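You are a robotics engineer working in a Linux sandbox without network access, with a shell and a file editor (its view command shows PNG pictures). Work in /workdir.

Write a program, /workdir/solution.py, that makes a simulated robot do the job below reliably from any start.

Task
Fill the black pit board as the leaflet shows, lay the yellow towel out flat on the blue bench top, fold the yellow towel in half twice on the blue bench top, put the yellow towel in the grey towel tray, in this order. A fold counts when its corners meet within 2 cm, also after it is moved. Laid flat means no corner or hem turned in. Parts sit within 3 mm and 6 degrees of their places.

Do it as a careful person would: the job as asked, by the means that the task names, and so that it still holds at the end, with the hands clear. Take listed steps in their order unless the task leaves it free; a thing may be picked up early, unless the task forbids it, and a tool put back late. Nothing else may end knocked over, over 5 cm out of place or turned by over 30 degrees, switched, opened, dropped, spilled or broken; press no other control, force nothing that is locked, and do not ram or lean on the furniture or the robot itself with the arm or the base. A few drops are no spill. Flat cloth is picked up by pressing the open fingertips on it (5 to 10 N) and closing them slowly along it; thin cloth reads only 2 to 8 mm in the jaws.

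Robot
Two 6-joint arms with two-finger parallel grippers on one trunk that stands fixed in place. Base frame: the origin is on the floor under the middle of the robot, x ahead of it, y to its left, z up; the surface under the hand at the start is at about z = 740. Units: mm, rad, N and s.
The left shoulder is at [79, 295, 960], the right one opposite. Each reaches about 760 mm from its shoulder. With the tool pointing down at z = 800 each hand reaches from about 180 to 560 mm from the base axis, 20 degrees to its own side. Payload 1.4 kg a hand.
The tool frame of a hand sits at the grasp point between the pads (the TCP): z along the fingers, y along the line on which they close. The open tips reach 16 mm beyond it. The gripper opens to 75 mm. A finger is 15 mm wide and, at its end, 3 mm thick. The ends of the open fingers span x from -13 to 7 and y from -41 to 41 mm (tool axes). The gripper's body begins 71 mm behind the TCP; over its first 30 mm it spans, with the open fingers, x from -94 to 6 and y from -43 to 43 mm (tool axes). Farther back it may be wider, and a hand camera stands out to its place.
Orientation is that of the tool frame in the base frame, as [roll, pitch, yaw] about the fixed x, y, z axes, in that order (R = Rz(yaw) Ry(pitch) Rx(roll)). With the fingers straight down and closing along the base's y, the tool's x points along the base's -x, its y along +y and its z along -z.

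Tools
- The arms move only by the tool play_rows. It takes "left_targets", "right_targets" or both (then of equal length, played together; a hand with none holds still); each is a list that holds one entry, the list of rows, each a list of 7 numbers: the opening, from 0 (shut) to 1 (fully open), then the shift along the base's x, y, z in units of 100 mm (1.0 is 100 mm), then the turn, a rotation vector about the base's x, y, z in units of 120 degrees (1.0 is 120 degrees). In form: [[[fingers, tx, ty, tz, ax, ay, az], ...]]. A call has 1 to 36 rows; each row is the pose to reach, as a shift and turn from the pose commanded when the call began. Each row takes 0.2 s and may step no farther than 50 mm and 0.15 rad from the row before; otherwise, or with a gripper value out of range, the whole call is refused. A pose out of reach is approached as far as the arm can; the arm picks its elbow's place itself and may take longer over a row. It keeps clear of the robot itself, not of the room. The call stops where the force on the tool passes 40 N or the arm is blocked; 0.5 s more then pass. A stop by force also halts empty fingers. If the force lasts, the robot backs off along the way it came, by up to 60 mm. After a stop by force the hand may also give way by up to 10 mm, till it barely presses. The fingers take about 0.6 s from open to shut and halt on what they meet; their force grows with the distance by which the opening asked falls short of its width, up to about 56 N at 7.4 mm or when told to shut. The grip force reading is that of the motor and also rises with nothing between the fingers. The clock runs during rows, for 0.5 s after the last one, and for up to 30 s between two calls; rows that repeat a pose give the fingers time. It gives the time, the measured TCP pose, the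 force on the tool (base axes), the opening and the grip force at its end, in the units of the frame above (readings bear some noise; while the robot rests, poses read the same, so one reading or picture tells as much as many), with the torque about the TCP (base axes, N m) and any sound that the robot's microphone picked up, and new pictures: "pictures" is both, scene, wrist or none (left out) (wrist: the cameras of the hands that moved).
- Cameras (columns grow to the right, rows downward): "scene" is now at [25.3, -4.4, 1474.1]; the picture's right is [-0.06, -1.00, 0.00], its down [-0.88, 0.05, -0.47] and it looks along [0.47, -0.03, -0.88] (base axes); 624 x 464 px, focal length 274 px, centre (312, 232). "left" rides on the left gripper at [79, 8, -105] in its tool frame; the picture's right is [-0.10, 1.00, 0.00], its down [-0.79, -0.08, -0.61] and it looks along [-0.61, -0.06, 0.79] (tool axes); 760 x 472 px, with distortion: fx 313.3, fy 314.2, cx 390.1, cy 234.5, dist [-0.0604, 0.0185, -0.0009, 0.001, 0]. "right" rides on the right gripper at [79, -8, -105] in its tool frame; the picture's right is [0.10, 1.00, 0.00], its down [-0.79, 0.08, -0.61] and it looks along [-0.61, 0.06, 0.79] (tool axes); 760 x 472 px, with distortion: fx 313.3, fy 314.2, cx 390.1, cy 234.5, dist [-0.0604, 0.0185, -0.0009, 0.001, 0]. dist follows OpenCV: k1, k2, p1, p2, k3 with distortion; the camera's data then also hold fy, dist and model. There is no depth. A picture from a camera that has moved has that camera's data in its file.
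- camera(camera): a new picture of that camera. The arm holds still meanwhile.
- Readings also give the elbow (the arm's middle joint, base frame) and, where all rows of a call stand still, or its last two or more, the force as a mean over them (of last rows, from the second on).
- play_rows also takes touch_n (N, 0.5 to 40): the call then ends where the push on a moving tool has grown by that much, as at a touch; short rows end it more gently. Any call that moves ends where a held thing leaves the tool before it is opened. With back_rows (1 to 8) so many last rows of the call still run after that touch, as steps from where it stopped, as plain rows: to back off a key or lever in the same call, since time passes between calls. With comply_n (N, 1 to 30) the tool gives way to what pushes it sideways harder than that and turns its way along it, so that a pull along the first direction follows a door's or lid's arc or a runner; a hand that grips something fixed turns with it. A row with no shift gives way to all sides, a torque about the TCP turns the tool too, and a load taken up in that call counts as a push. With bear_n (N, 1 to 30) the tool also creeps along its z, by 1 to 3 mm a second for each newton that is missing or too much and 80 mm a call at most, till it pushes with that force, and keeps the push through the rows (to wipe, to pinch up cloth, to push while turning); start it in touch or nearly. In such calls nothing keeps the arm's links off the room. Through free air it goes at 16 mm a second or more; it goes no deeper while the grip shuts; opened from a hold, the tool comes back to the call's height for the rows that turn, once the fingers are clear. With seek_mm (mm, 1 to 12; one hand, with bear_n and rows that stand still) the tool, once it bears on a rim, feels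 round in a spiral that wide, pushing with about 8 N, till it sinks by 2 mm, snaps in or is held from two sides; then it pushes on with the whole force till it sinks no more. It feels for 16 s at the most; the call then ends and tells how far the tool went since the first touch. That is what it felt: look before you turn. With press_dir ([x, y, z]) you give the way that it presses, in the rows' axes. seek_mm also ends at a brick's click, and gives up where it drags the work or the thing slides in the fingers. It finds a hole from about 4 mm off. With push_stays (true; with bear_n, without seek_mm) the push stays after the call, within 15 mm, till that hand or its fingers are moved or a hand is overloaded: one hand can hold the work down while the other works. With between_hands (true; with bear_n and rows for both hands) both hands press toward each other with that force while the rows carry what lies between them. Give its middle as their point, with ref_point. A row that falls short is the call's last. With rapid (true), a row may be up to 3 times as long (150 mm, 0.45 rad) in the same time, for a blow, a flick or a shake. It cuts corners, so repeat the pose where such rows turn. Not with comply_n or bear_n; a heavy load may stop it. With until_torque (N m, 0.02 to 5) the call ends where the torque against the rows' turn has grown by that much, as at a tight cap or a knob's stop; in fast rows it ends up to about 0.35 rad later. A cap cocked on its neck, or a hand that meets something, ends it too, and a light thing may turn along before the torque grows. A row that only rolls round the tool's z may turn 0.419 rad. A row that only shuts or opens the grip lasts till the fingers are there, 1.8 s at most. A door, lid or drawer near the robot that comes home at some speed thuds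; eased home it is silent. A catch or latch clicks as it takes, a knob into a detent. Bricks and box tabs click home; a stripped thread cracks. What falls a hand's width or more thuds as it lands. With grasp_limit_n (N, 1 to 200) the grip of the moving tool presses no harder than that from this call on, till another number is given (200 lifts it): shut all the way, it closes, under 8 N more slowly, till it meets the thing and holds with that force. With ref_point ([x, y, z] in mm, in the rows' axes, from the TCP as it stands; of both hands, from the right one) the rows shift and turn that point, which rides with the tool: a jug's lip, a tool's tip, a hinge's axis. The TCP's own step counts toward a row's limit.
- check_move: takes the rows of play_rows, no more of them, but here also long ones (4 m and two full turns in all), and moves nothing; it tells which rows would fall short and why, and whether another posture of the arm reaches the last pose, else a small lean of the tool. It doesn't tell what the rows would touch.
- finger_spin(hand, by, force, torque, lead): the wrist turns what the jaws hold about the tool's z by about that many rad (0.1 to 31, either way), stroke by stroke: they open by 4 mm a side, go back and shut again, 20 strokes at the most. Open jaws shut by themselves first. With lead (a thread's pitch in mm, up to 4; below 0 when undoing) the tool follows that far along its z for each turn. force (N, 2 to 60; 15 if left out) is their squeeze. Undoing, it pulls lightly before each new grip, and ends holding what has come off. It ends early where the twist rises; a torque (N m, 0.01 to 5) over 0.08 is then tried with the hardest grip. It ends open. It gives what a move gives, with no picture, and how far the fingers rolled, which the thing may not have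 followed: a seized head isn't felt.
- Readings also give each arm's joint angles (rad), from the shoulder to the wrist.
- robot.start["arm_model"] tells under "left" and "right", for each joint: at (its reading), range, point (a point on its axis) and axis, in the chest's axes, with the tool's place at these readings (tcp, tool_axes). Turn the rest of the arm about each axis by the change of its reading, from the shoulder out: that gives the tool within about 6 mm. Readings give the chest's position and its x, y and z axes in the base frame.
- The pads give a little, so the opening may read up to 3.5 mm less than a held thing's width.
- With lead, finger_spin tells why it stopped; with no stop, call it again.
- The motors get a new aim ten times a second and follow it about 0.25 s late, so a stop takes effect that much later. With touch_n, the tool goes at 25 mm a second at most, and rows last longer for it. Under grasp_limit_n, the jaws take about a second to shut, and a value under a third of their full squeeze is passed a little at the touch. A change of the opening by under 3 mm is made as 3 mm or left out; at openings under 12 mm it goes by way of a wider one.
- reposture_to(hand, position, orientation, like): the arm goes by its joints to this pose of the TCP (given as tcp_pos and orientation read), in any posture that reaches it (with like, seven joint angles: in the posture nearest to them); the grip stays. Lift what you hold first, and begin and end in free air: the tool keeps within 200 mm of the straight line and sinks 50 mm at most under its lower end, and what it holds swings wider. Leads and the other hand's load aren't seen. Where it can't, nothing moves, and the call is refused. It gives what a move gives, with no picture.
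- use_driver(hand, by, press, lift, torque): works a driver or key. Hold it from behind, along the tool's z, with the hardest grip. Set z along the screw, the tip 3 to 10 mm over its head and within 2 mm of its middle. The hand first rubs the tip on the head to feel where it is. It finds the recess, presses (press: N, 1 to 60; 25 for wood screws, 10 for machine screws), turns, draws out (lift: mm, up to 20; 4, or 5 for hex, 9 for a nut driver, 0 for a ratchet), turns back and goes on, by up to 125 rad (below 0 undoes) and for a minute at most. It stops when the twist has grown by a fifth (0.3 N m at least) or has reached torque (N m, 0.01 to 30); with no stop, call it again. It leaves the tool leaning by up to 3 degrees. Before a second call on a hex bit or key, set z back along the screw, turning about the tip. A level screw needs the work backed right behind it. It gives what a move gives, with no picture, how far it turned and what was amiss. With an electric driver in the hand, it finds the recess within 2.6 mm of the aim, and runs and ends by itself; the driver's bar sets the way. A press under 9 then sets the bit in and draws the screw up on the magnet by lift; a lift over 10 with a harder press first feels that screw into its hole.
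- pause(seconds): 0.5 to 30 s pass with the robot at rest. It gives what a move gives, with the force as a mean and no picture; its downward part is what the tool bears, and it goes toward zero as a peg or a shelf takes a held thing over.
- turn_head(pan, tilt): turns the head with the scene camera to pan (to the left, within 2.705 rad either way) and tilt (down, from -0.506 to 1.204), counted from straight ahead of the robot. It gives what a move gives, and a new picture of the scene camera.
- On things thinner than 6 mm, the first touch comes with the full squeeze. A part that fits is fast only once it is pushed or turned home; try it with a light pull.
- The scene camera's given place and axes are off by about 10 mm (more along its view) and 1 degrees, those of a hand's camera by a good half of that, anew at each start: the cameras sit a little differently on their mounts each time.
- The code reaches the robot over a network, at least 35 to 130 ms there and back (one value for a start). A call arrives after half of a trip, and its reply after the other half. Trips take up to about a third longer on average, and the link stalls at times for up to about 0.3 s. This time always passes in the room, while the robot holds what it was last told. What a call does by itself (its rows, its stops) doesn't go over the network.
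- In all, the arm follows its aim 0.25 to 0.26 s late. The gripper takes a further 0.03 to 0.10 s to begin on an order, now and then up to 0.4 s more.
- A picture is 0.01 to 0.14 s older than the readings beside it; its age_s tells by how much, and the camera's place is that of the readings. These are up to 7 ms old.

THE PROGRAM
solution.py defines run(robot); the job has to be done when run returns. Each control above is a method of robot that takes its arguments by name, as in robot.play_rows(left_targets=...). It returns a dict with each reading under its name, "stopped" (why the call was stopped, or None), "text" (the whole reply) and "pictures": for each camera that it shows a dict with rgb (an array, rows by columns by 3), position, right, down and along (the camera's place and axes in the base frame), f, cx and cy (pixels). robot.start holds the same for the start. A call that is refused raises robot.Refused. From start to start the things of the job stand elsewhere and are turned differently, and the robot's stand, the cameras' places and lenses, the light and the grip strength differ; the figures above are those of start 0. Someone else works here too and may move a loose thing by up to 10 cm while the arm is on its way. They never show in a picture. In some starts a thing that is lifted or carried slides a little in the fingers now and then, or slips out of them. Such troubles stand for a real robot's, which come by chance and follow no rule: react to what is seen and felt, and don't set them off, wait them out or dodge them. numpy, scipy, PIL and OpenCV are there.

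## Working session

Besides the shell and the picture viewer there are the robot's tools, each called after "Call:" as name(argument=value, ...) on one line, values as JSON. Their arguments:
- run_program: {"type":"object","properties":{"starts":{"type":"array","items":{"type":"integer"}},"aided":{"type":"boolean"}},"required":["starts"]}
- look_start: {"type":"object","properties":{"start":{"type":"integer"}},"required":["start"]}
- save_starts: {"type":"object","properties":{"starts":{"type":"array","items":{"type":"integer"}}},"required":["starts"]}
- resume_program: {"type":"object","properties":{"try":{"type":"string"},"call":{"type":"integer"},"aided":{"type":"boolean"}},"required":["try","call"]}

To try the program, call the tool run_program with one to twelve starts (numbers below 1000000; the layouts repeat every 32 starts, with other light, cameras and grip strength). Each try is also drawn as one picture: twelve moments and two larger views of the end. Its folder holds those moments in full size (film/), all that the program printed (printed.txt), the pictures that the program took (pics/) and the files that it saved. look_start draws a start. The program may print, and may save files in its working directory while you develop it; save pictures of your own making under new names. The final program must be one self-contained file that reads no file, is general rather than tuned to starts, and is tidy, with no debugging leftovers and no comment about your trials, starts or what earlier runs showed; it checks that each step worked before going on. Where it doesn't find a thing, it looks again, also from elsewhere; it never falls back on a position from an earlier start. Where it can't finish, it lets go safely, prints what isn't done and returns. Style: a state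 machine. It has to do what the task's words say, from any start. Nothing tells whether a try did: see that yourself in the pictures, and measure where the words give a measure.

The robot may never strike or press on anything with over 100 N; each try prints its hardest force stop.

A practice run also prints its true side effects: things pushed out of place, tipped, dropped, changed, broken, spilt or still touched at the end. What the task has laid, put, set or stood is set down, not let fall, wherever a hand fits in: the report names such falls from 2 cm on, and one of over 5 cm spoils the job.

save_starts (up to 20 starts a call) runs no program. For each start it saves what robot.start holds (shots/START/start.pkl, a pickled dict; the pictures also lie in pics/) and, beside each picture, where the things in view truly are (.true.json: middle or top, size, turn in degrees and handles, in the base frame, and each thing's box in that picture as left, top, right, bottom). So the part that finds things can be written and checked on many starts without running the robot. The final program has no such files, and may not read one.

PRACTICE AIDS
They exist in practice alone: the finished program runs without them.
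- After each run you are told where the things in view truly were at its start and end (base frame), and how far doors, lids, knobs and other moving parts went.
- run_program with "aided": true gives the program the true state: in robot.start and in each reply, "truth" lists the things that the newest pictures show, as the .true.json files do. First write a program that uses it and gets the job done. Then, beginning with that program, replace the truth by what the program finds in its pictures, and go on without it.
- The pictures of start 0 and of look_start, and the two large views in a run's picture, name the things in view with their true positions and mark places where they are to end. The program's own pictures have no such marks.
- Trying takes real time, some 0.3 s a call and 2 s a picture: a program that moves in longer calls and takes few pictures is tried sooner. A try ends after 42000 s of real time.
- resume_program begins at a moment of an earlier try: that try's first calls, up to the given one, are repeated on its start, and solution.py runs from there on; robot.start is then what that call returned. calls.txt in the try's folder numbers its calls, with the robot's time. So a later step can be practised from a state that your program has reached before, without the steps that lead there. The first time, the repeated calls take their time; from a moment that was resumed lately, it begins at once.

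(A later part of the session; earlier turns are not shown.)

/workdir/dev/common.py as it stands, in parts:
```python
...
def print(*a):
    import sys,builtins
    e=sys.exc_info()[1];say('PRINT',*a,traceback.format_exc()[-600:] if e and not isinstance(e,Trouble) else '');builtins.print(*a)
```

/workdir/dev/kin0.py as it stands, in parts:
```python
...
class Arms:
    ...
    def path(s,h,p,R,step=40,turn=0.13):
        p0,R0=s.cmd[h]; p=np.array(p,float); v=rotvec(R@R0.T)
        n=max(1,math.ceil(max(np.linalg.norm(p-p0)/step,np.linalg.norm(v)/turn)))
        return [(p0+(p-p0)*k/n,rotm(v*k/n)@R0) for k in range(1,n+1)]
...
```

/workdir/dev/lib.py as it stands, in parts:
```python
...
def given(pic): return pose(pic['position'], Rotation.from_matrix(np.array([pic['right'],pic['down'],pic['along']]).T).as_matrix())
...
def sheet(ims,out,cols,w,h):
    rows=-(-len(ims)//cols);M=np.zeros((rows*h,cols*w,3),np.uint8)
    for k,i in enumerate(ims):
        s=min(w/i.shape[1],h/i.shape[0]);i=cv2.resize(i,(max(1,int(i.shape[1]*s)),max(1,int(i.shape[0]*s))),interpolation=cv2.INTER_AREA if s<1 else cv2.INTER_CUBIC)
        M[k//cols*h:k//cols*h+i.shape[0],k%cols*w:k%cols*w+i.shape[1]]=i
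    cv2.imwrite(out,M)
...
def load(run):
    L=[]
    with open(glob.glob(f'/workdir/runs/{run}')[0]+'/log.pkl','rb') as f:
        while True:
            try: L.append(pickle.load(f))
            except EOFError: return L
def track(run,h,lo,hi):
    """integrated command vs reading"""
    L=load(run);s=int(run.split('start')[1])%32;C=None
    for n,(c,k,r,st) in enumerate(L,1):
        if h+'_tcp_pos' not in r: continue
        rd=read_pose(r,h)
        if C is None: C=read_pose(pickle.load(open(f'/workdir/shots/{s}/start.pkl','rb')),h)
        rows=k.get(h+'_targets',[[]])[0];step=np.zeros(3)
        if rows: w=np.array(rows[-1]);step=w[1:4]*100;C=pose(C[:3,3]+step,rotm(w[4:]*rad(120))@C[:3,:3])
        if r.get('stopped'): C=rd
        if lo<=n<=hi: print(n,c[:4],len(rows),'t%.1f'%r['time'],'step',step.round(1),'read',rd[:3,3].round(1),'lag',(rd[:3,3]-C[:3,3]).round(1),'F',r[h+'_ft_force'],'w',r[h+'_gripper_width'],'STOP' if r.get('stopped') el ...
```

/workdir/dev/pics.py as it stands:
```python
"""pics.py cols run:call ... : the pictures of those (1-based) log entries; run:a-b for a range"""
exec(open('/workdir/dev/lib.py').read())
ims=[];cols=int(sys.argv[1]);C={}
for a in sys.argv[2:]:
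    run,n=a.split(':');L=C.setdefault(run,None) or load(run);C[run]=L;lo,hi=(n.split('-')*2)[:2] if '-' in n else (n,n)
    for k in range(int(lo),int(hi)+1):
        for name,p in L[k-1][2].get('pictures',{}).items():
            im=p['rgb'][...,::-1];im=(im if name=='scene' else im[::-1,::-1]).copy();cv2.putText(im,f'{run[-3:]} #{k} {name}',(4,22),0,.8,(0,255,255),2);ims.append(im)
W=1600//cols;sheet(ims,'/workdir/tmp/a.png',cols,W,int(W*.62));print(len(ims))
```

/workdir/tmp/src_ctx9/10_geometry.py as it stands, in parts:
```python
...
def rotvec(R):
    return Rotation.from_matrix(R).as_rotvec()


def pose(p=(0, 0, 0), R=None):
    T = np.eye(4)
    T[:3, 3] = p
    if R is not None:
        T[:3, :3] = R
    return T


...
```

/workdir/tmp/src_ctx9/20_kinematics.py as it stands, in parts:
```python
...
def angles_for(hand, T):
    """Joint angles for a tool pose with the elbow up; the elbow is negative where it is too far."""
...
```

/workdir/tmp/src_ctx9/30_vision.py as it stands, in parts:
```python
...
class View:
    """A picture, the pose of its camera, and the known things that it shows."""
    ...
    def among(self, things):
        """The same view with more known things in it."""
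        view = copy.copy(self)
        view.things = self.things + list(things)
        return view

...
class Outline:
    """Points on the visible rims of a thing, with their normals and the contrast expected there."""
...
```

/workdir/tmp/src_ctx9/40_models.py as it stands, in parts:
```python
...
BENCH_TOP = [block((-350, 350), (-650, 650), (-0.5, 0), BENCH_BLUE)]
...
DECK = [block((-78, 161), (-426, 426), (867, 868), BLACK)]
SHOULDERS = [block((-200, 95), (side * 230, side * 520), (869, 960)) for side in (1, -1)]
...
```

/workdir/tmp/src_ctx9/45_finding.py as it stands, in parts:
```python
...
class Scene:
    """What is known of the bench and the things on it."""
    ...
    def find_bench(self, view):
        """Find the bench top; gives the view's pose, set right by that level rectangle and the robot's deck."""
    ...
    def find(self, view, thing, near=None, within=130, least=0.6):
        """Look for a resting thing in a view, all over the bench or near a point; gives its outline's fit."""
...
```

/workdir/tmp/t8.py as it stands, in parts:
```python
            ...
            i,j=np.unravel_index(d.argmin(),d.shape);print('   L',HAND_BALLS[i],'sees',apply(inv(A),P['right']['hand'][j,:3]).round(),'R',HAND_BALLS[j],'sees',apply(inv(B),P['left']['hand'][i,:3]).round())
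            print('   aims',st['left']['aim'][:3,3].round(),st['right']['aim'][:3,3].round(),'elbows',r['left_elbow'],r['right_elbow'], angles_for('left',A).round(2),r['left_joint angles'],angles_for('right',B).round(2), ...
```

```bash
cd /workdir; cat src/30_vision.py | sed -n 1,257p
```

```text
# ---------------------------------------------------------------- pictures and outline fitting


def tone(rgb):
    """Brightness and two colour ratios on a log scale, so that contrasts outlast the light."""
    log = np.log(np.asarray(rgb, np.float32) + 10)
    return np.stack([0.6 * log.mean(-1), log[..., 0] - log[..., 1], log[..., 2] - log[..., 1]], -1)


class Solid:
    """A convex piece of a thing. With no colour it only hides what lies behind it; a shiny one has vague rims."""

    def __init__(self, points, colour=None, traced=True, shiny=False):
        points = np.array(points, float)
        hull = ConvexHull(points)
        self.points = points[hull.vertices]
        self.planes = np.unique(hull.equations.round(5), axis=0)
        self.low, self.high = self.points.min(0), self.points.max(0)
        self.centre = (self.low + self.high) / 2
        self.radius = norm(self.points - self.centre, axis=1).max()
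        self.tone = np.full(3, np.nan) if colour is None else tone(colour)
        self.traced, self.shiny = traced and colour is not None, shiny

    def depth(self, origin, rays):
        """How far each unit ray runs till it meets the piece."""
        depth = np.full(len(rays), np.inf)
        middle = self.centre - origin
        near = np.flatnonzero(middle @ middle - (rays @ middle) ** 2 < self.radius**2)
        if len(near):
            slope = rays[near] @ self.planes[:, :3].T
            reach = -(self.planes[:, :3] @ origin + self.planes[:, 3]) / np.where(slope == 0, 1e-12, slope)
            enter = np.where(slope < 0, reach, -np.inf).max(1)
            leave = np.where(slope >= 0, reach, np.inf).min(1)
            depth[near] = np.where((enter < leave) & (leave > 0), enter, np.inf)
        return depth


def rings(profile, sides, at=(0, 0), turn=0.0):
    a = turn + np.arange(sides) * 2 * math.pi / sides
    return np.vstack([np.c_[at[0] + r * np.cos(a), at[1] + r * np.sin(a), np.full(sides, z)] for r, z in profile])


def turned(profile, colour, at=(0, 0), sides=36, traced=True):
    """An upright round piece from (radius, height) pairs."""
    return Solid(rings(profile, sides, at), colour, traced)


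def block(xs, ys, zs, colour=None, traced=True):
    return Solid(list(itertools.product(xs, ys, zs)), colour, traced)


def moved(solid, T):
    result = copy.copy(solid)
    result.points, result.centre = apply(T, solid.points), apply(T, solid.centre)
    result.low, result.high = result.points.min(0), result.points.max(0)
    result.planes = solid.planes @ inv(T)
    return result


def first_hit(things, origin, rays):
    """Distance to, identity of and tone of what each ray meets among (solids, pose) pairs."""
    depth = np.full(len(rays), np.inf)
    which = np.zeros(len(rays), np.int64)
    tones = np.full((len(rays), 3), np.nan)
    for solids, T in things:
        start, along = (origin - T[:3, 3]) @ T[:3, :3], rays @ T[:3, :3]
        for solid in solids:
            d = solid.depth(start, along)
            nearer = d < depth
            depth[nearer], which[nearer], tones[nearer] = d[nearer], id(solid), solid.tone
    return depth, which, tones


class View:
    """A picture, the pose of its camera, and the known things that it shows."""

    def __init__(self, picture, T, things=()):
        self.rgb = picture["rgb"].astype(np.float32)
        self.tones = tone(cv2.GaussianBlur(self.rgb, (0, 0), 0.7))
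        self.size = np.array(self.rgb.shape[1::-1])
        self.focal = np.array([picture["f"], picture.get("fy", picture["f"])])
        self.centre = np.array([picture["cx"], picture["cy"]]) - 0.5
        self.dist = np.array(picture.get("dist", np.zeros(5)), float)
        self.T = T
        self.things = list(things)

    @property
    def eye(self):
        return self.T[:3, 3]

    def among(self, things):
        """The same view with more known things in it."""
        view = copy.copy(self)
        view.things = self.things + list(things)
        return view

    def pixels(self, local):
        """Pixels of points given in the camera's axes."""
        xy = local[..., :2] / np.maximum(local[..., 2:], 1e-3)
        x, y = xy[..., 0], xy[..., 1]
        r2 = np.minimum(x * x + y * y, 3.0)
        k1, k2, p1, p2, k3 = self.dist
        bend = 1 + r2 * (k1 + r2 * (k2 + r2 * k3))
        u = x * bend + 2 * p1 * x * y + p2 * (r2 + 2 * x * x)
        v = y * bend + 2 * p2 * x * y + p1 * (r2 + 2 * y * y)
        return np.stack([u, v], -1) * self.focal + self.centre

    def project(self, points):
        return self.pixels((np.asarray(points, float) - self.eye) @ self.T[:3, :3])

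    def rays(self, uv):
        flat = ((np.asarray(uv, float) - self.centre) / self.focal).reshape(-1, 1, 2)
        xy = cv2.undistortPoints(flat, np.eye(3), self.dist).reshape(-1, 2)
        return (unit(np.c_[xy, np.ones(len(xy))]) @ self.T[:3, :3].T).reshape(np.shape(uv)[:-1] + (3,))

    def on_plane(self, uv, z):
        rays = self.rays(uv)
        return self.eye + rays * (z - self.eye[2]) / np.minimum(rays[..., 2:], -1e-3)

    def shows(self, uv, rim=3):
        return ((uv > rim) & (uv < self.size - 1 - rim)).all(-1)

    def sample(self, image, uv):
        return cv2.remap(image, uv.astype(np.float32), None, cv2.INTER_LINEAR, borderMode=cv2.BORDER_REPLICATE)


class Outline:
    """Points on the visible rims of a thing, with their normals and the contrast expected there."""

    def __init__(self, view, solids, T, spacing=3.5, behind=None, clear=2.0):
        to_camera = inv(view.T) @ T
        points, outward, owner = [np.zeros((0, 3))], [np.zeros((0, 2))], [np.zeros(0, np.int64)]
        for solid in solids:
            local = apply(to_camera, solid.points)
            if not solid.traced or local[:, 2].min() < 8:
                continue
            flat = local[:, :2] / local[:, 2:] * view.focal[0]
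            ring = cv2.convexHull(flat.astype(np.float32), returnPoints=False).ravel()
            ring = np.r_[ring, ring[0]]
            steps = np.diff(flat[ring], axis=0)
            run = np.r_[0, np.cumsum(norm(steps, axis=1))]
            s = np.arange(spacing / 2, run[-1], max(spacing, run[-1] / 300))
            k = np.searchsorted(run, s, "right") - 1
            share = ((s - run[k]) / (run[k + 1] - run[k]))[:, None]
            points.append(solid.points[ring[k]] * (1 - share) + solid.points[ring[k + 1]] * share)
            outward.append(unit(steps[k])[:, ::-1] * [1, -1])
            owner.append(np.full(len(s), id(solid)))
        points, outward, owner = np.vstack(points), np.vstack(outward), np.concatenate(owner)
        local = apply(to_camera, points)
        shown = view.shows(view.pixels(local), 5)
        points, outward, owner, local = points[shown], outward[shown], owner[shown], local[shown]
        aside = np.c_[outward, np.zeros(len(local))] * local[:, 2:] / view.focal[0]
        rays = unit(np.vstack([local - aside, local + aside, local + clear * aside])) @ view.T[:3, :3].T
        depth, which, tones = first_hit(view.things + [(solids, T)], view.eye, rays)
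        if behind is not None:
            tones[np.isinf(depth)] = tone(behind)
        inner, outer, beyond = tones.reshape(3, -1, 3)
        good = (which[: len(owner)] == owner) & (norm(inner - outer, axis=1) > 0.1) & ~np.isnan(beyond[:, 0])
        good &= depth.reshape(3, -1)[1] > norm(local, axis=1) - 6
        self.points, self.owner, self.contrast = points[good], owner[good], (inner - outer)[good]
        self.uv = view.pixels(local[good])
        along = view.pixels((local + aside[:, [1, 0, 2]] * [1, -1, 0])[good]) - self.uv
        self.normal = unit(along)[:, ::-1] * [-1, 1]
        self.shiny = np.isin(self.owner, [id(solid) for solid in solids if solid.shiny])
        self.contrast[self.shiny & (abs(self.contrast[:, 0]) < 0.35), 0] = 0
        self.vagueness = np.where(self.shiny, np.maximum(1.5, 1.1 * view.focal[0] / local[good, 2]), 1.0)

    def search(self, view, reach):
        """For each point, how far along its normal the expected contrast lies, and how clear it is."""
        if not len(self.uv):
            return np.zeros(0), np.zeros(0)
        s = np.arange(-reach - 3, reach + 3.01, 0.5)
        line = self.uv[:, None] + s[:, None] * self.normal[:, None]
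        size = norm(self.contrast, axis=1) + 1e-6
        profile = np.einsum("nsc,nc->ns", view.sample(view.tones, line), self.contrast / size[:, None])
        drop = (profile[:, :-6] - profile[:, 6:]) / (np.minimum(size, 0.7) / self.vagueness).clip(0.1)[:, None]
        peak = (drop[:, 3:-3] >= drop[:, 2:-4]) & (drop[:, 3:-3] > drop[:, 4:-2])
        strength = np.tanh(2.5 * drop[:, 3:-3]) * peak
        best = (strength * np.exp(-0.5 * (s[6:-6] / reach) ** 2)).argmax(1)
        found, clarity = s[6:-6][best], strength[np.arange(len(best)), best]
        fine = np.arange(-3, 3.01, 0.5)
        for _ in range(2):
            rgb = view.sample(view.rgb, self.uv[:, None] + (found[:, None] + fine)[..., None] * self.normal[:, None])
            slope = np.einsum("nsc,nc->ns", -np.diff(rgb, axis=1), unit(rgb[:, 2] - rgb[:, -3]))
            weight = np.maximum(slope, 0) ** 2 * np.exp(-0.5 * ((fine[1:] - 0.25) / 2) ** 2) + 1e-9
            found = found + ~self.shiny * (weight @ (fine[1:] - 0.25)) / weight.sum(1)
        return found, np.where(clarity > 0.3, clarity, 0)


def slopes(view, blur):
    """Half-size maps of the tones' slopes along columns and rows, with their size evened out."""
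    small = cv2.GaussianBlur(cv2.pyrDown(view.tones), (0, 0), 0.7)
    both = np.dstack([cv2.Sobel(small, -1, 1, 0), cv2.Sobel(small, -1, 0, 1)]) / 8
    both /= norm(both, axis=2, keepdims=True) + 0.04
    return cv2.GaussianBlur(both, (0, 0), blur)


def slide(view, solids, guesses, reach, behind=None, blur=1.0):
    """Slide the outline of each guessed pose over the picture; (score, pose) pairs, the best first."""
    r = int(reach / 2) + 1
    padded = np.pad(slopes(view, blur), ((r, r), (r, r), (0, 0)))
    grid = np.mgrid[-r : r + 1, -r : r + 1]
    fade = 1 - 0.15 * (grid**2).sum(0) / r**2
    results = []
    for T in guesses:
        outline = Outline(view, solids, T, 3.0, behind)
        if len(outline.uv) < 12:
            continue
        score = np.zeros((2 * r + 1, 2 * r + 1), np.float32)
        wanted = -(outline.normal[:, :, None] * unit(outline.contrast)[:, None]).reshape(-1, 6).astype(np.float32)
        picks = np.unique(np.linspace(0, len(wanted) - 1, 220).astype(int))
        for (u, v), w in zip((outline.uv[picks] / 2).round().astype(int), wanted[picks]):
            score += padded[v : v + 2 * r + 1, u : u + 2 * r + 1] @ w
        v, u = np.unravel_index((score * fade).argmax(), score.shape)
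        middle = apply(T, outline.points.mean(0))
        before, after = unit(middle - view.eye), view.rays(view.project(middle) + 2.0 * np.array([u - r, v - r]))
        swing = pose(view.eye) @ pose(R=rotm(np.cross(before, after))) @ pose(-view.eye)
        results.append((score[v, u] * fade[v, u] / (len(picks) + 10), swing @ T))
    return sorted(results, key=lambda result: -result[0])


class Fit:
    """The pose of a thing that best explains its outlines in some views.

    The prior is a pose and the spread, in its own axes, of three shifts (mm) and turns (degrees).
    """

    def __init__(self, views, solids, T, spread, prior=None, reaches=(8, 5, 3, 2, 2), behind=None):
        prior = T if prior is None else prior
        stiffness = np.diag(1 / (np.array(spread) * [1, 1, 1, rad(1), rad(1), rad(1)]) ** 2)
        self.T, self.share, self.count, self.cov, self.edges = T, 0.0, 0, inv(stiffness), []
        for reach in reaches:
            self.edges = []
            for view in views:
                outline = Outline(view, solids, self.T, behind=behind)
                found, clarity = outline.search(view, reach)
                self.edges.append((view, outline, outline.uv + found[:, None] * outline.normal, clarity))
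            clarity = np.concatenate([edge[3] for edge in self.edges])
            if (clarity > 0).sum() < 8:
                self.share = 0.0
                return
            for _ in range(3):
                miss = self.misses(self.T)
                steps = np.diag([0.01, 0.01, 0.01, 1e-4, 1e-4, 1e-4])
                J = np.array([(self.misses(nudged(self.T, d)) - miss) / d.sum() for d in steps]).T
                weight = clarity / (1 + (miss / (0.3 * reach)) ** 2) ** 2
                information = (J.T * weight) @ J + stiffness
                pull = J.T @ (weight * miss) - stiffness @ offset(self.T, prior)
                self.T = nudged(self.T, -np.linalg.solve(information, pull))
            agree = (abs(self.misses(self.T)) < 1.2) & (clarity > 0)
            self.share, self.count, self.cov = agree.mean(), int(agree.sum()), inv(information)

    def misses(self, T):
        misses = [(v.project(apply(T, o.points)) - uv) * o.normal / o.vagueness[:, None] for v, o, uv, _ in self.edges]
        return np.vstack(misses).sum(1)
```

```bash
cd /workdir; cat > tmp/t20.py <<'E'
exec(open('/workdir/dev/lib.py').read())
ims=[]
for run in ('038_start361','038_start379'):
    L=load(run)
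    ks=[k for k,(c,a,r,s) in enumerate(L[:14]) if c=='camera' and a['camera']=='scene']
    print(run,ks)
    pic=L[ks[0]][2]['pictures']['scene']
    sc=Scene();v=View(pic,given(pic))
    T=sc.find_bench(v)
    print('shift',(T[:3,3]-v.T[:3,3]).round(1),'turn',np.degrees(rotvec(T[:3,:3]@v.T[:3,:3].T)).round(2),sc.bench.T[:3,3])
    v.T=T
    im=cv2.resize(pic['rgb'][...,::-1].copy(),None,fx=2,fy=2,interpolation=cv2.INTER_CUBIC)
    for S,TT in ((DECK,pose()),(BENCH_TOP,sc.bench.T)):
        o=Outline(v.among([(SHOULDERS,pose())]),S,TT,behind=(250,0,0))
        for p in o.uv: cv2.circle(im,tuple((p*2+.5).round().astype(int).tolist()),1,(0,255,0),-1)
    ims.append(im)
    print([ (t['name'],t.get('centre')) for t in L[ks[0]][2]['truth'] if t['name'] in('black pit board','blue bench top','grey towel tray')])
sheet(ims,'tmp/a.png',2,900,680)
E
python tmp/t20.py; sed -n 30,80p runs/038_start361/log.txt | cut -c1-200
```

```text
038_start361 [4, 6]
shift [ 8.   7.4 13.2] turn [ 0.18  1.11 -0.61] [628.57  28.89 740.  ]
[('black pit board', [546.0, 396.0, 763.0]), ('blue bench top', None)]
038_start379 [4, 6]
shift [ -2.1  -2.  -13.2] turn [-1.41 -0.32 -0.29] [575.37 178.12 740.  ]
[('black pit board', [562.0, 479.0, 763.0]), ('blue bench top', None)]
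 420 147.6 #105 sight_seat (True, 'l w35.2 hold [ 5.8 -0.1 24.6] tilt -31.5', array([-84.6,  40.5,  55. ]))
 425 148.6 #107 sight_seat (True, 'l w35.2 hold [ 5.4 -0.1 25.2] tilt -31.1', array([-85.9,  39.3,  46.1]))
 430 149.6 #109 sight_seat (True, 'l w35.2 hold [ 5.5 -0.2 25.1] tilt -31.2', array([-85.1,  38.7,  44. ]))
 434 150.6 #111 sight_seat (True, 'l w35.2 hold [ 5.4 -0.1 25.2] tilt -31.0', array([-85.3,  39.1,  43. ]))
 440 151.6 #113 sight_seat (True, 'l w35.2 hold [ 5.6 -0.1 24.9] tilt -31.1', array([-82.7,  38.2,  41.3]))
 452 154.9 #116 lower (np.float64(-0.5), array([ 0.5, -0.6,  0.7]))
 460 157.3 #119 seat ('red wheel nut', (array([-0.6, -0.9, 10. ]), 0, [546.0, 396.0, 763.0], -122.0), np.float64(0.96), [('red', np.float64(0.75)), ('red', np.float64(0.93))])
 468 160.3 #121 locate ('blue wheel nut', array([382., 488., 751.]), [350.0, 486.0, 750.0])
 489 167.8 #128 pick l w35.1 hold [ 1.1 -0.  24.7] tilt -9.7
 501 170.7 #130 sight_seat (True, 'l w35.1 hold [ 0.7  0.1 25.3] tilt -9.1', array([81.8, 41.5, 80.3]))
 506 171.9 #132 sight_seat (True, 'l w35.1 hold [ 1.2  0.2 24.8] tilt -11.0', array([84. , 39.2, 54.4]))
 511 173.0 #134 sight_seat (True, 'l w35.1 hold [ 1.9  0.3 24. ] tilt -12.0', array([86.3, 36. , 39.9]))
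 515 174.0 #136 sight_seat (True, 'l w35.1 hold [ 1.   0.2 25. ] tilt -10.4', array([82.1, 43. , 47.3]))
 521 175.0 #138 sight_seat (True, 'l w35.1 hold [ 0.8  0.2 25.2] tilt -10.1', array([83.1, 41.3, 49.9]))
 525 176.0 #140 sight_seat (True, 'l w35.1 hold [ 1.4  0.2 24.5] tilt -11.2', array([86. , 39.9, 45.8]))
 538 179.1 #143 lower (np.float64(0.3), array([1.7, 0.2, 2.8]))
 546 181.5 #146 seat ('blue wheel nut', (array([-0.7,  0.3, 10. ]), 0, [546.0, 396.0, 763.0], -122.0), np.float64(0.97), [('red', np.float64(0.94)), ('red', None), ('blu', np.float64(1.0))])
 557 185.4 #148 locate ('blue wheel nut', array([404., -76., 752.]), [376.0, -73.0, 750.0])
 579 193.5 #155 pick l w35.1 hold [ 5.9 -0.  25.3] tilt -20.4
 595 197.4 #157 sight_seat (True, 'l w35.1 hold [ 2.7  0.4 26.1] tilt -21.3', array([ 86.5, -34. ,  82. ]))
 601 198.7 #159 sight_seat (True, 'l w35.1 hold [ 2.7  0.2 25.8] tilt -22.0', array([ 84.5, -40.1,  55.8]))
 607 199.7 #161 sight_seat (True, 'l w35.1 hold [ 2.7  0.2 24.7] tilt -20.3', array([ 83.5, -40.5,  49.1]))
 620 202.8 #164 lower (np.float64(-0.2), array([-0.7, -0.6,  1.7]))
 629 205.2 #167 seat ('blue wheel nut', (array([-0.3,  0.3, 10. ]), 0, [546.0, 396.0, 763.0], -122.0), np.float64(0.94), [('red', np.float64(0.85)), ('red', np.float64(0.9)), ('blu', np.float64(0.89))
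 635 207.3 #169 locate ('socket', array([640., 177., 762.]), [612.0, 179.0, 761.0])
 657 215.7 #176 pick l w31.3 hold [17.4 -0.  42. ] tilt -29.9
 668 218.9 #178 sight_seat (True, 'l w31.3 hold [17.1 -0.  42.5] tilt -29.3', array([  3.3, -34.2,  74.9]))
 673 220.4 #180 sight_seat (True, 'l w31.3 hold [17.1 -0.2 42.6] tilt -29.3', array([ -1. , -37.7,  50.4]))
 678 221.4 #182 sight_seat (True, 'l w31.3 hold [17.9 -0.  41.7] tilt -29.8', array([  1.2, -39. ,  38.9]))
 682 222.4 #184 sight_seat (True, 'l w31.3 hold [18.3 -0.  41.3] tilt -30.1', array([  0.2, -38.1,  37.9]))
 700 225.7 #187 lower (np.float64(14.0), array([-2.6,  0.7,  8.1]))
 715 228.4 #190 sight_seat (True, 'l w31.3 hold [19.8  0.2 40.7] tilt -33.2', array([  8.8, -43.1,  66.9]))
 720 229.6 #192 sight_seat (True, 'l w31.3 hold [20.3  0.1 40.2] tilt -33.7', array([  2.2, -39.1,  46.3]))
 725 230.6 #194 sight_seat (True, 'l w31.3 hold [20.1  0.  40.4] tilt -33.6', array([ -0.3, -37.5,  42.1]))
 734 232.9 #196 lower (np.float64(0.4), array([-0.4, -0.4, -1. ]))
 743 235.7 #199 seat ('socket', (array([-0.9, -0.3, 21. ]), 0, [546.0, 396.0, 763.0], -122.0), np.float64(0.93), [('red', np.float64(0.85)), ('red', None), ('blu', np.float64(0.98)), ('blu', None), ('
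 753 239.9 #201 locate ('valve tool', array([316., -27., 747.]), [288.0, -29.0, 746.0])
 774 247.7 #208 pick r w12.0 hold [-12.9  -0.   19.1] tilt 69.6
 862 271.6 #222 hand_over l w12.1 hold [17.7  0.  57. ] tilt -20.2
 880 276.5 #224 sight_seat (False, 'l w12.1 hold [17.7  0.  57. ] tilt -20.2', array([-26.3,  77.6, 165.5]))
 889 278.7 #226 find_board (array([577. , 397.5, 740. ]), -2.1193031773552065)
 899 281.0 #228 sight_seat (False, 'l w12.0 hold [17.7  0.  57. ] tilt -20.2', array([-27.6,  75.6, 171.5]))
 907 283.3 #230 find_board (array([577. , 396.9, 740. ]), -2.120810659589385)
 916 285.5 #232 sight_seat (False, 'l w12.0 hold [17.7  0.  57. ] tilt -20.2', array([-27.9,  74.7, 175.1]))
 926 287.7 #234 find_board (array([576.9, 397.4, 740. ]), -2.1212289771952504)
 934 290.0 #236 sight_seat (False, 'l w12.0 hold [17.7  0.  57. ] tilt -20.2', array([-28. ,  75.3, 174.7]))
 943 292.2 #238 find_board (array([576.9, 396.8, 740. ]), -2.121592505567589)
 943 292.2 #238 seat TROUBLE the board does not keep still
 943 292.2 #238 seat_part TROUBLE the board does not keep still
 943 292.2 #238 PRINT Setback: the board does not keep still. 
 965 298.9 #241 lower (np.float64(11.2), array([-1.7,  3.2,  8. ]))
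```

View /workdir/tmp/a.png

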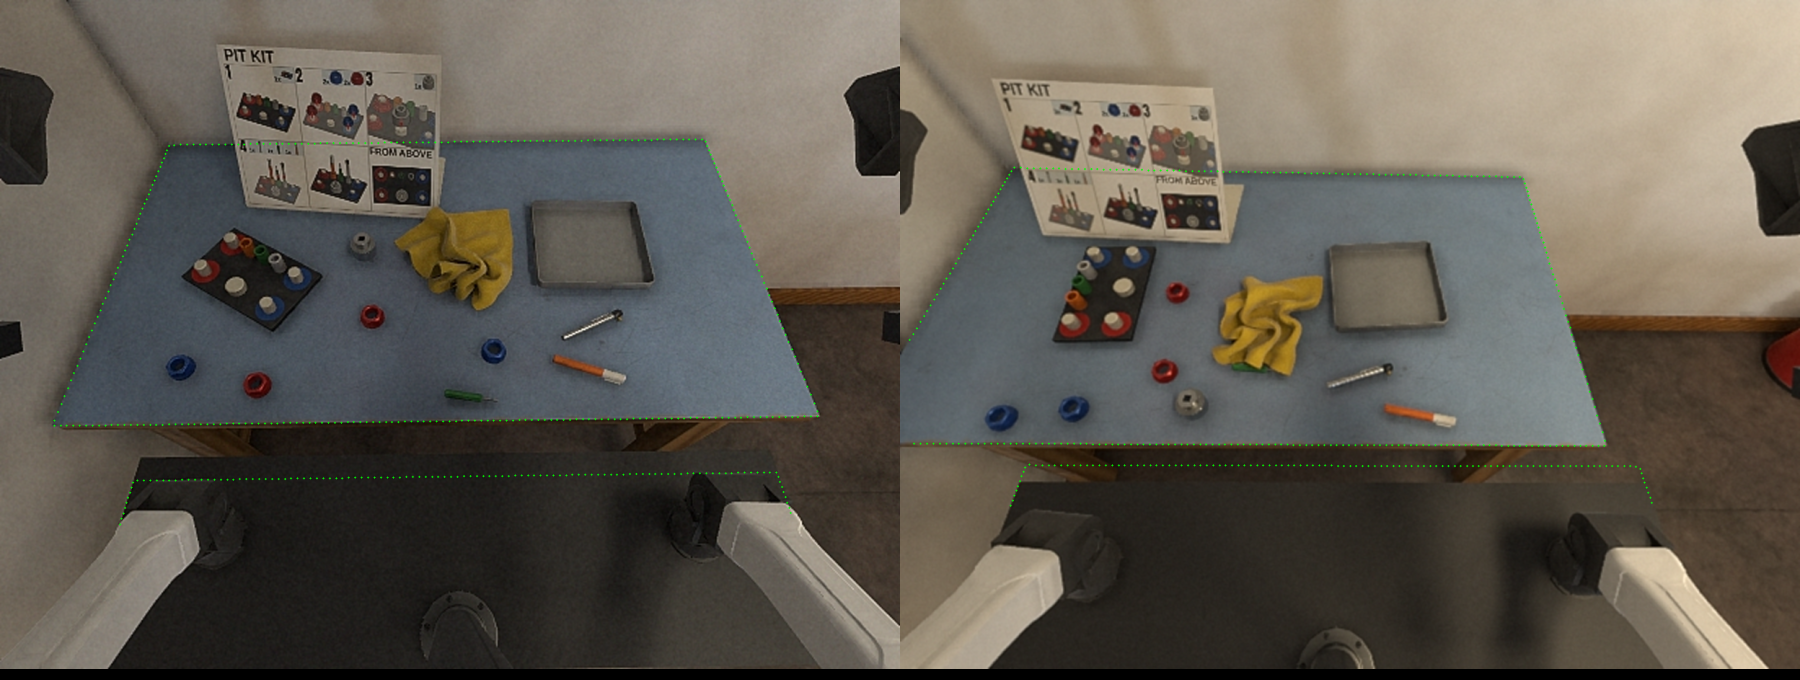

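```bash
cd /workdir; cat > tmp/t21.py <<'E'
exec(open('/workdir/dev/lib.py').read())
# collect the first head pictures of all full runs
out=[]
for d in sorted(glob.glob('/workdir/runs/0*_start*')):
    f=d+'/log.pkl'
    if not os.path.exists(f): continue
    with open(f,'rb') as fh:
        for n in range(12):
            try: e=pickle.load(fh)
            except Exception: break
            if len(e)<3 or not isinstance(e[2],dict): break
            c,a,r=e[:3]
            if c=='camera' and a.get('camera')=='scene' and r['left_tcp_pos'][2]>1200 and 'truth' in r:
                b=[t for t in r['truth'] if t['name']=='black pit board']
                tr=[t for t in r['truth'] if t['name']=='grey towel tray']
                if b and r['time']<15: out.append((d.split('/')[-1],r['pictures']['scene'],b[0],tr and tr[0]));break
seen=set();o=[]
for e in out:
    s=e[0].split('start')[1]
    if s not in seen: seen.add(s);o.append(e)
print(len(o),[e[0] for e in o]);pickle.dump(o,open('/workdir/tmp/heads.pkl','wb'))
E
python tmp/t21.py
```

```text
Traceback (most recent call last):
  File "/workdir/tmp/t21.py", line 13, in <module>
    if c=='camera' and a.get('camera')=='scene' and r['left_tcp_pos'][2]>1200 and 'truth' in r:
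                                                    ~^^^^^^^^^^^^^^^^
KeyError: 'left_tcp_pos'
```

```bash
cd /workdir; sed -i "s/ and r\['left_tcp_pos'\]\[2\]>1200 and 'truth' in r:/ and 'truth' in r and n>=2:/; s/if b and r\['time'\]<15/if b/" tmp/t21.py; python tmp/t21.py
```

```text
57 ['008_start1', '008_start2', '008_start30', '010_start10', '010_start33', '010_start43', '011_start129', '011_start161', '011_start193', '011_start225', '011_start65', '011_start97', '013_start36', '013_start59', '013_start69', '013_start74', '014_start100', '014_start101', '014_start106', '014_start107', '014_start112', '014_start123', '015_start132', '015_start139', '015_start153', '015_start170', '015_start186', '015_start209', '015_start219', '035_start259', '035_start264', '035_start273', '035_start278', '036_start320', '036_start321', '036_start323', '036_start324', '036_start325', '036_start328', '036_start329', '036_start337', '036_start340', '036_start342', '036_start347', '036_start350', '038_start352', '038_start353', '038_start354', '038_start356', '038_start359', '038_start361', '038_start369', '038_start372', '038_start377', '038_start378', '038_start379', '038_start382']
```

```bash
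cd /workdir; cat > tmp/t22.py <<'E'
exec(open('/workdir/dev/lib.py').read())
H=pickle.load(open('/workdir/tmp/heads.pkl','rb'))
_F=Fit;LAST=[]
class Fit(_F):
    def __init__(s,v,solids,*a,**k):
        super().__init__(v,solids,*a,**k)
        if solids is DECK: LAST.append(s)
for name,pic,b,tr in H:
    sc=Scene();v=View(pic,given(pic));LAST.clear()
    try: T=sc.find_bench(v)
    except Trouble as e: print(name,e);continue
    d=max(LAST,key=lambda f:f.count);sh=T[:3,3]-v.T[:3,3];v.T=T
    f=sc.find(v,sc.board,least=.5)
    print(name,'shift',sh.round(),'deck %.2f %d'%(d.share,d.count),d.T[:2,3].round(),'board err',f and (f.T[:2,3]-b['centre'][:2]).round(),f and round(f.share,2),[q.count for q in LAST] if len(LAST)>1 else '')
E
python tmp/t22.py
```

```text
008_start1 shift [ 14.   3. -13.] deck 0.41 46 [-14.  -3.] board err [1. 0.] 0.92 
008_start2 shift [  3.   3. -22.] deck 0.93 107 [-3. -3.] board err [-8. -0.] 0.92 
008_start30 shift [-1.  0. -4.] deck 0.44 81 [ 1. -0.] board err [ 1. -1.] 0.92 
010_start10 shift [  6. -12. -10.] deck 0.88 161 [-6. 12.] board err [0. 1.] 0.85 
010_start33 shift [ 11.   5. -14.] deck 0.53 59 [-11.  -5.] board err [1. 1.] 0.94 
010_start43 shift [-6.  0.  3.] deck 0.90 107 [ 6. -0.] board err [1. 0.] 0.92 
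011_start129 shift [-2. -6. -5.] deck 0.58 107 [2. 6.] board err [ 0. -1.] 0.9 
011_start161 shift [-9. -0. 19.] deck 0.86 161 [9. 0.] board err [ 1. -1.] 0.95 
011_start193 shift [ 2. -5. 10.] deck 0.36 42 [-2.  5.] board err [1. 0.] 0.94 
011_start225 shift [-6.  4. -4.] deck 0.56 105 [ 6. -4.] board err [ 0. -1.] 0.93 
011_start65 shift [-10.   0.   6.] deck 0.54 101 [10. -0.] board err [ 0. -0.] 0.91 
011_start97 shift [-9. -8. 12.] deck 0.40 48 [9. 8.] board err [ 1. -1.] 0.93 
013_start36 shift [ -5.  -3. -19.] deck 0.60 112 [5. 3.] board err [-0.  0.] 0.89 
013_start59 shift [-1. -3.  5.] deck 0.88 103 [1. 3.] board err [0. 0.] 0.93 
013_start69 shift [-1. -4.  0.] deck 0.88 103 [1. 4.] board err [1. 1.] 0.97 
013_start74 shift [ 7. -9.  0.] deck 0.96 109 [-7.  9.] board err [-0.  0.] 0.9 
014_start100 shift [ 4. -4.  6.] deck 0.47 55 [-4.  4.] board err [-0. -0.] 0.93 
014_start101 shift [10.  2. -9.] deck 0.63 113 [-10.  -2.] board err [1. 0.] 0.92 
014_start106 shift [  8.   2. -23.] deck 0.96 108 [-8. -2.] board err [ 0. -1.] 0.9 
014_start107 shift [-15.   2.  -2.] deck 0.88 163 [15. -2.] board err [ 1. -0.] 0.92 
014_start112 shift [-1.  3. -6.] deck 0.64 74 [ 1. -3.] board err [0. 0.] 0.9 
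014_start123 shift [-16.   8.  16.] deck 0.83 153 [16. -8.] board err [-0. -0.] 0.9 
015_start132 shift [  2. -14.  -8.] deck 0.56 100 [-2. 14.] board err [-0.  1.] 0.93 
015_start139 shift [ 9.  3. -7.] deck 0.88 160 [-9. -3.] board err [-0.  0.] 0.92 
015_start153 shift [  9.  -4. -14.] deck 0.97 109 [-9.  4.] board err [1. 0.] 0.91 
015_start170 shift [ 2. -1. -9.] deck 0.95 109 [-2.  1.] board err [ 0. -0.] 0.87 
015_start186 shift [-1. -9.  1.] deck 0.89 159 [1. 9.] board err [1. 1.] 0.86 
015_start209 shift [-9.  2. -3.] deck 0.50 94 [ 9. -2.] board err [-6. -0.] 0.94 
015_start219 shift [-7.  5.  3.] deck 0.41 49 [ 7. -5.] board err [ 1. -0.] 0.93 
035_start259 shift [-19.  -7.   8.] deck 0.88 109 [19.  7.] board err [-5. -0.] 0.9 
035_start264 shift [ 3.  0. -4.] deck 0.92 106 [-3. -0.] board err [-9. -0.] 0.91 
035_start273 shift [ 0.  3. -9.] deck 0.59 105 [-0. -3.] board err [-9. -0.] 0.87 
035_start278 shift [-18.  -1.   4.] deck 0.54 100 [18.  1.] board err [-4.  0.] 0.9 
036_start320 shift [-6. -3. -5.] deck 0.56 101 [6. 3.] board err [-7.  1.] 0.91 
036_start321 shift [ 4. -4.  9.] deck 0.55 98 [-4.  4.] board err [ 0. -0.] 0.92 
036_start323 shift [-4. -2.  0.] deck 0.90 106 [4. 2.] board err [-8.  0.] 0.95 
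036_start324 shift [  2.  -2. -10.] deck 0.34 39 [-2.  2.] board err [1. 0.] 0.89 
036_start325 shift [ 8. -5. -3.] deck 0.53 60 [-8.  5.] board err [ 1. -0.] 0.9 
036_start328 shift [ 8.  4. -8.] deck 0.75 135 [-8. -4.] board err [-0. -0.] 0.93 
036_start329 shift [ 1. -7.  8.] deck 0.54 85 [-1.  7.] board err [-0.  0.] 0.92 
036_start337 shift [-8.  3.  1.] deck 0.85 101 [ 8. -3.] board err [-7. -1.] 0.95 
036_start340 shift [  4.   1. -13.] deck 0.45 51 [-4. -1.] board err [1. 0.] 0.93 
036_start342 shift [  3.   2. -20.] deck 0.95 109 [-3. -2.] board err [-8.  0.] 0.94 
036_start347 shift [-3. -6.  9.] deck 0.83 149 [3. 6.] board err [0. 1.] 0.91 
036_start350 shift [4. 8. 8.] deck 0.24 28 [-4. -8.] board err [ 1. -1.] 0.88 
038_start352 shift [  4.  -2. -19.] deck 0.95 109 [-4.  2.] board err [-8.  0.] 0.89 
038_start353 shift [-3.  3. 13.] deck 0.61 112 [ 3. -3.] board err [ 1. -0.] 0.92 
038_start354 shift [-7. -0. -8.] deck 0.88 105 [7. 0.] board err [-6. -1.] 0.93 
038_start356 shift [-14.  -1.  18.] deck 0.55 104 [14.  1.] board err [-0. -0.] 0.88 
038_start359 shift [-14.  -2.   6.] deck 0.57 108 [14.  2.] board err [-5.  0.] 0.89 
038_start361 shift [ 8.  7. 13.] deck 0.24 28 [-8. -7.] board err [31.  0.] 0.92 
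038_start369 shift [ -2.   8. -17.] deck 0.45 83 [ 2. -8.] board err [-0. -1.] 0.87 
038_start372 shift [ 2.  4. -1.] deck 0.46 53 [-2. -4.] board err [1. 0.] 0.92 
038_start377 shift [ 5.  1. -8.] deck 0.91 166 [-5. -1.] board err [1. 0.] 0.92 
038_start378 shift [ 2. -9. 77.] deck 0.08 14 [-2.  9.] board err None None 
038_start379 shift [ -2.  -2. -13.] deck 0.06 7 [2. 2.] board err [-22.  -0.] 0.92 
038_start382 shift [-7. -7. -1.] deck 0.82 153 [7. 7.] board err [1. 0.] 0.92 
```

```bash
cd /workdir; cat > tmp/t23.py <<'E'
exec(open('/workdir/dev/lib.py').read())
L=load(sys.argv[1])
for n in map(int,sys.argv[2:]):
    c,k,r,st=L[n-1]
    print(n,c,{a:(np.shape(b) if 'targets' in a else b) for a,b in k.items()})
    print('  ',r['text'][:420].replace('\n',' | '))
    for h in st:
        if h+'_targets' in k: print('  aim',st[h]['aim'][:3,3],'read',r[h+'_tcp_pos'],'aim angles',angles_for(h,st[h]['aim']),'read',r[h+'_joint angles'])
E
python tmp/t23.py 038_start361 98 223 227
```

```text
98 play_rows {'pictures': 'none', 'left_targets': (1, 15, 7)}
   time: 140.7 | left_tcp_pos: [654.5, 448.5, 930.9] | left_orientation: [-3.016, 0.773, -2.55] | left_ft_force: [1.3, 0.7, 0.2] | left_torque: [-0.01, 0.0, 0.01] | left_gripper_width: 35.2 | left_finger_force: 44.9 | left_joint angles: [-0.229, 0.878, 0.0, 0.918, 0.572, 1.7, 0.26] | left_elbow: [276.9, 349.8, 1128.8] | right_tcp_pos: [239.3, -297.8, 1308.5] | right_orientation: [0.534, 1.506, 0.536] | right_ft_force: [0.5, 0.7, -0.2] | right_
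  aim [445.4 150.5 781.2] read [654.5, 448.5, 930.9] aim angles [-0.47  0.67  1.76  0.57 -0.5  -1.24] read [-0.229, 0.878, 0.0, 0.918, 0.572, 1.7, 0.26]
223 play_rows {'pictures': 'none', 'left_targets': (1, 21, 7)}
   time: 276.5 | left_tcp_pos: [609.5, 376.3, 962.4] | left_orientation: [-3.086, 0.623, -2.859] | left_ft_force: [0.1, 0.4, -0.3] | left_torque: [0.0, 0.04, 0.0] | left_gripper_width: 12.1 | left_finger_force: 39.0 | left_joint angles: [-0.138, 0.745, 0.0, 0.951, 0.82, 1.599, 0.117] | left_elbow: [257.1, 327.9, 1153.8] | right_tcp_pos: [301.3, -379.9, 1043.3] | right_orientation: [-3.138, 0.577, 3.121] | right_ft_force: [-0.1, 0.0, -0.4] | ri
  aim [342.37 -89.23 865.04] read [609.5, 376.3, 962.4] aim angles [-0.81  0.5   1.81  0.25  0.16 -1.05] read [-0.138, 0.745, 0.0, 0.951, 0.82, 1.599, 0.117]
227 play_rows {'pictures': 'none', 'left_targets': (1, 7, 7)}
   time: 281.0 | left_tcp_pos: [608.4, 379.5, 969.4] | left_orientation: [-3.089, 0.632, -2.855] | left_ft_force: [-0.6, 0.2, -0.6] | left_torque: [-0.01, -0.01, -0.01] | left_gripper_width: 12.0 | left_finger_force: 38.0 | left_joint angles: [-0.143, 0.737, 0.0, 0.942, 0.829, 1.604, 0.115] | left_elbow: [255.1, 328.0, 1155.9] | right_tcp_pos: [301.4, -380.0, 1043.5] | right_orientation: [-3.138, 0.577, 3.121] | right_ft_force: [-0.2, 0.6, 0
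  aim [472.74 359.01 966.04] read [608.4, 379.5, 969.4] aim angles [ 0.14  0.49  1.25  1.14 -0.05 -0.22] read [-0.143, 0.737, 0.0, 0.942, 0.829, 1.604, 0.115]
```

```bash
cd /workdir; cat src/20_kinematics.py; sed -n 1,108p src/10_geometry.py | grep -v '^$' | head -100
```

```text
# ---------------------------------------------------------------- arm kinematics

UPPER_ARM, FOREARM, BEND = 264.0, math.hypot(60, 245), math.atan2(60, 245)
LINKS = np.array([[20, 0, 0], [0, 0, 264], [-60, 0, 245], [0, 0, 74.1], [0, 0, 0], [44, 0, 166.3]], float)
LOWEST = np.array([-1.9, -1.536, 0.3, -1.536, -1.536, -2.059])
HIGHEST = np.array([1.9, 2.059, 3.054, 1.536, 1.536, 2.059])


def shoulder(hand):
    return np.array([60.0, 300.0 * SIDE[hand], 960.0])


def frames(hand, angles):
    """The frame at the end of each link; the last is the tool's."""
    T, result = pose(shoulder(hand)), []
    for turn, angle, link in zip((rz, ry, ry, ry, rx, rz), angles, LINKS):
        T = T @ pose(R=turn(angle)) @ pose(link)
        result.append(T)
    return result


def angles_for(hand, T):
    """Joint angles for a tool pose with the elbow up; the elbow is negative where it is too far."""
    wrist = apply(T, -LINKS[5]) - shoulder(hand)
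    swing = bearing(wrist)
    M = rz(-swing) @ T[:3, :3]
    pitch = wrap(math.atan2(M[0, 2], M[2, 2]) - math.pi) + math.pi
    out = math.hypot(*wrist[:2]) - 20 - LINKS[3, 2] * math.sin(pitch)
    up = wrist[2] - LINKS[3, 2] * math.cos(pitch)
    cosine = (out**2 + up**2 - UPPER_ARM**2 - FOREARM**2) / (2 * UPPER_ARM * FOREARM)
    fold = math.acos(max(cosine, -1)) if cosine <= 1 else 0.0
    lift = math.atan2(out, up) - math.atan2(FOREARM * math.sin(fold), UPPER_ARM + FOREARM * math.cos(fold))
    elbow = fold + BEND if cosine <= 1 else 1 - cosine
    yaw = math.asin(min(1, max(-1, -M[1, 2])))
    return np.array([swing, lift, elbow, pitch - lift - fold - BEND, yaw, math.atan2(M[1, 0], M[1, 1])])


def weight_torques(angles):
    """The torque of the arm's own weight on the shoulder, the elbow and the wrist (N m)."""
    upper, fore, hand = np.cumsum(angles[1:4])
    wrist = (1.0 + 0.49 * math.cos(angles[4])) * math.sin(hand)
    elbow = wrist + 5.2 * math.sin(fore - BEND)
    return np.array([elbow + 8.5 * math.sin(upper), elbow, wrist])
import collections
import copy
import itertools
import math
import typing
import cv2
import numpy as np
from scipy.ndimage import gaussian_filter1d, maximum_filter1d
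from scipy.optimize import least_squares
from scipy.sparse.csgraph import shortest_path
from scipy.spatial import ConvexHull
from scipy.spatial.distance import cdist
from scipy.spatial.transform import Rotation
BENCH = 740.0
BENCH_HALF = np.array([350.0, 650.0])
SIDE = {"left": 1, "right": -1}
OTHER = {"left": "right", "right": "left"}
UP = np.array([0.0, 0.0, 1.0])
rad = math.radians
norm = np.linalg.norm
inv = np.linalg.inv
class Trouble(Exception):
    """A step has not worked; the state machine decides what follows."""
# ---------------------------------------------------------------- geometry
def rx(a):
    c, s = math.cos(a), math.sin(a)
    return np.array([[1, 0, 0], [0, c, -s], [0, s, c]])
def ry(a):
    c, s = math.cos(a), math.sin(a)
    return np.array([[c, 0, s], [0, 1, 0], [-s, 0, c]])
def rz(a):
    c, s = math.cos(a), math.sin(a)
    return np.array([[c, -s, 0], [s, c, 0], [0, 0, 1]])
def rotm(vector):
    return cv2.Rodrigues(np.array(vector, float))[0]
def rotvec(R):
    return Rotation.from_matrix(R).as_rotvec()
def pose(p=(0, 0, 0), R=None):
    T = np.eye(4)
    T[:3, 3] = p
    if R is not None:
        T[:3, :3] = R
    return T
def apply(T, points):
    return np.asarray(points, float) @ T[:3, :3].T + T[:3, 3]
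def shifted(T, by):
    return pose(T[:3, 3] + by, T[:3, :3])
def nudged(T, d):
    """T after a small shift d[:3] and turn d[3:], both in its own axes."""
    return T @ pose(d[:3], rotm(d[3:]))
def offset(A, B):
    """The d for which nudged(A, d) is B."""
    E = inv(A) @ B
    return np.r_[E[:3, 3], rotvec(E[:3, :3])]
def unit(v):
    v = np.asarray(v, float)
    return v / np.maximum(norm(v, axis=-1, keepdims=True), 1e-9)
def wrap(angle, period=2 * math.pi):
    return (angle + period / 2) % period - period / 2
def bearing(v):
    return math.atan2(v[1], v[0])
def level(angle):
    return np.array([math.cos(angle), math.sin(angle), 0.0])
def at_height(p, z):
    return np.array([p[0], p[1], z], float)
def tool(p, heading, lean=0.0):
    """Tool pose with a level closing line; the fingers lean along heading, away from the camera."""
    return pose(p, rz(heading) @ ry(math.pi - lean))
```

```bash
cd /workdir; python dev/pics.py 3 038_start379:7-13 038_start379:22-27; grep -h "calib right" runs/03[568]_*/log.txt | cut -c1-150 | awk '{$1="";$2="";print}'
```

```text
7
  #23 calib right [2. 1.6 1.1 1.5 1.6] [-16.1 1.6 -2.5] [532.2 356.8 740. ] []
  #19 calib right [1.8 2.3 4.9 2.7 3.1 3. ] [-10. 5.6 2.9] [444.6 256.5 740. ] []
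  #19 calib right [ 3.8 4.4 3.2 6.2 3.9 17.9] [ 6.5 5.6 -1.5] [498.5 108.9 740. ] []
  #19 calib right [2.7 1.6 3.8 2.5 6.8 2.9] [-0.9 -2. -0.1] [482.1 289.1 740. ] []
  #19 calib right [4.2 2.4 3. 1.9 6.7 2.3] [-12.8 4.7 -0. ] [494.3 282.5 740. ] []
  #19 calib right [2.9 1.4 2. 1.8 1.7 1.9] [-1.5 1.9 5.4] [580.1 336.8 740. ] []
  #21 calib right [2.3 3.3 2. 3.7 5.8 3.9] [-17.3 -2.9 2.7] [529.5 357. 740. ] []
  #19 calib right [3.1 2.1 3.7 5.7 2.3 1.9] [9.1 0.1 6.1] [594.9 250.4 740. ] []
  #21 calib right [3.9 2.8 2.7 2.3 3.4 4.1] [ 2.1 -1.1 4.9] [624.1 263. 740. ] []
  #19 calib right [3. 3.1 4.8 3.1 2.3 2.7] [-2.5 7.1 1.6] [453.5 256.7 740. ] []
  #19 calib right [1.8 2.2 2.3 3.3 4.5 4.3] [6.5 2.4 2.3] [545.9 396.4 740. ] []
  #19 calib right [2.4 3.2 2.3 2.2 3.9 3.3] [12.4 7.7 -1.9] [499.9 108.2 740. ] []
  #21 calib right [1.7 1.3 1.2 1.7 1.5 1.9] [-9.4 2.1 1.8] [556.8 356.4 740. ] []
  #19 calib right [1.6 2.1 2.8 1.5 2.6 1.7] [-7.4 -5.9 2.4] [478.2 289.4 740. ] []
  #19 calib right [1.5 2.8 1.2 2.1] [ 5.2 -2.9 -0.2] [562.3 479.6 740. ] ['valve tool']
  #21 calib right [1.9 0.8 1. 2.3 2.3] [14.6 -0.9 2.5] [597.1 419.1 740. ] []
  #21 calib right [2.3 2.4 2.3 2.7 2.4 4.1] [-15.5 5.5 -0.2] [492.7 282.1 740. ] []
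  #19 calib right [4.5 3.5 3.7 1.7 2.4 1.3] [-3.8 3. 3.8] [580.6 336.6 740. ] []
  #19 calib right [3.5 2. 5.4 6.3 4.2 4.4] [ 3.9 -1.3 -1.4] [480.8 111. 740. ] []
  #19 calib right [3.9 6.7 2.7 1.8 3.1 2.2] [5.9 1.4 4.8] [593.9 249.5 740. ] []
  #21 calib right [2.6 3.7 5.8 3.5 4.3 4.2] [-11.6 1.7 1.5] [488.5 255.1 740. ] []
  #23 calib right [6.1 4.4 2.4 2.5 4.1 2.4] [39.2 -2.2 4.4] [577.2 396.1 740. ] []
  #19 calib right [3.3 2.6 4.2 3.2 6. 3.8] [17. 7.4 -1.6] [506.7 108.6 740. ] []
  #21 calib right [2.5 1.2 1.6 3.3 1.9 4. ] [-11.5 4.3 4.6] [556.8 356.5 740. ] []
  #21 calib right [2.4 2.7 2.2 2.5 4.1 2.3] [13.4 4. 1.4] [470.6 298.1 740. ] []
  #27 calib right [3.1 5.4 2.7 3.9 1.7 2.3] [ 6.5 1. -2.5] [476.1 33. 740. ] []
  #21 calib right [2. 1.6 1.2 2.7 3.9] [17. 2.2 4.2] [596.7 420.2 740. ] []
```

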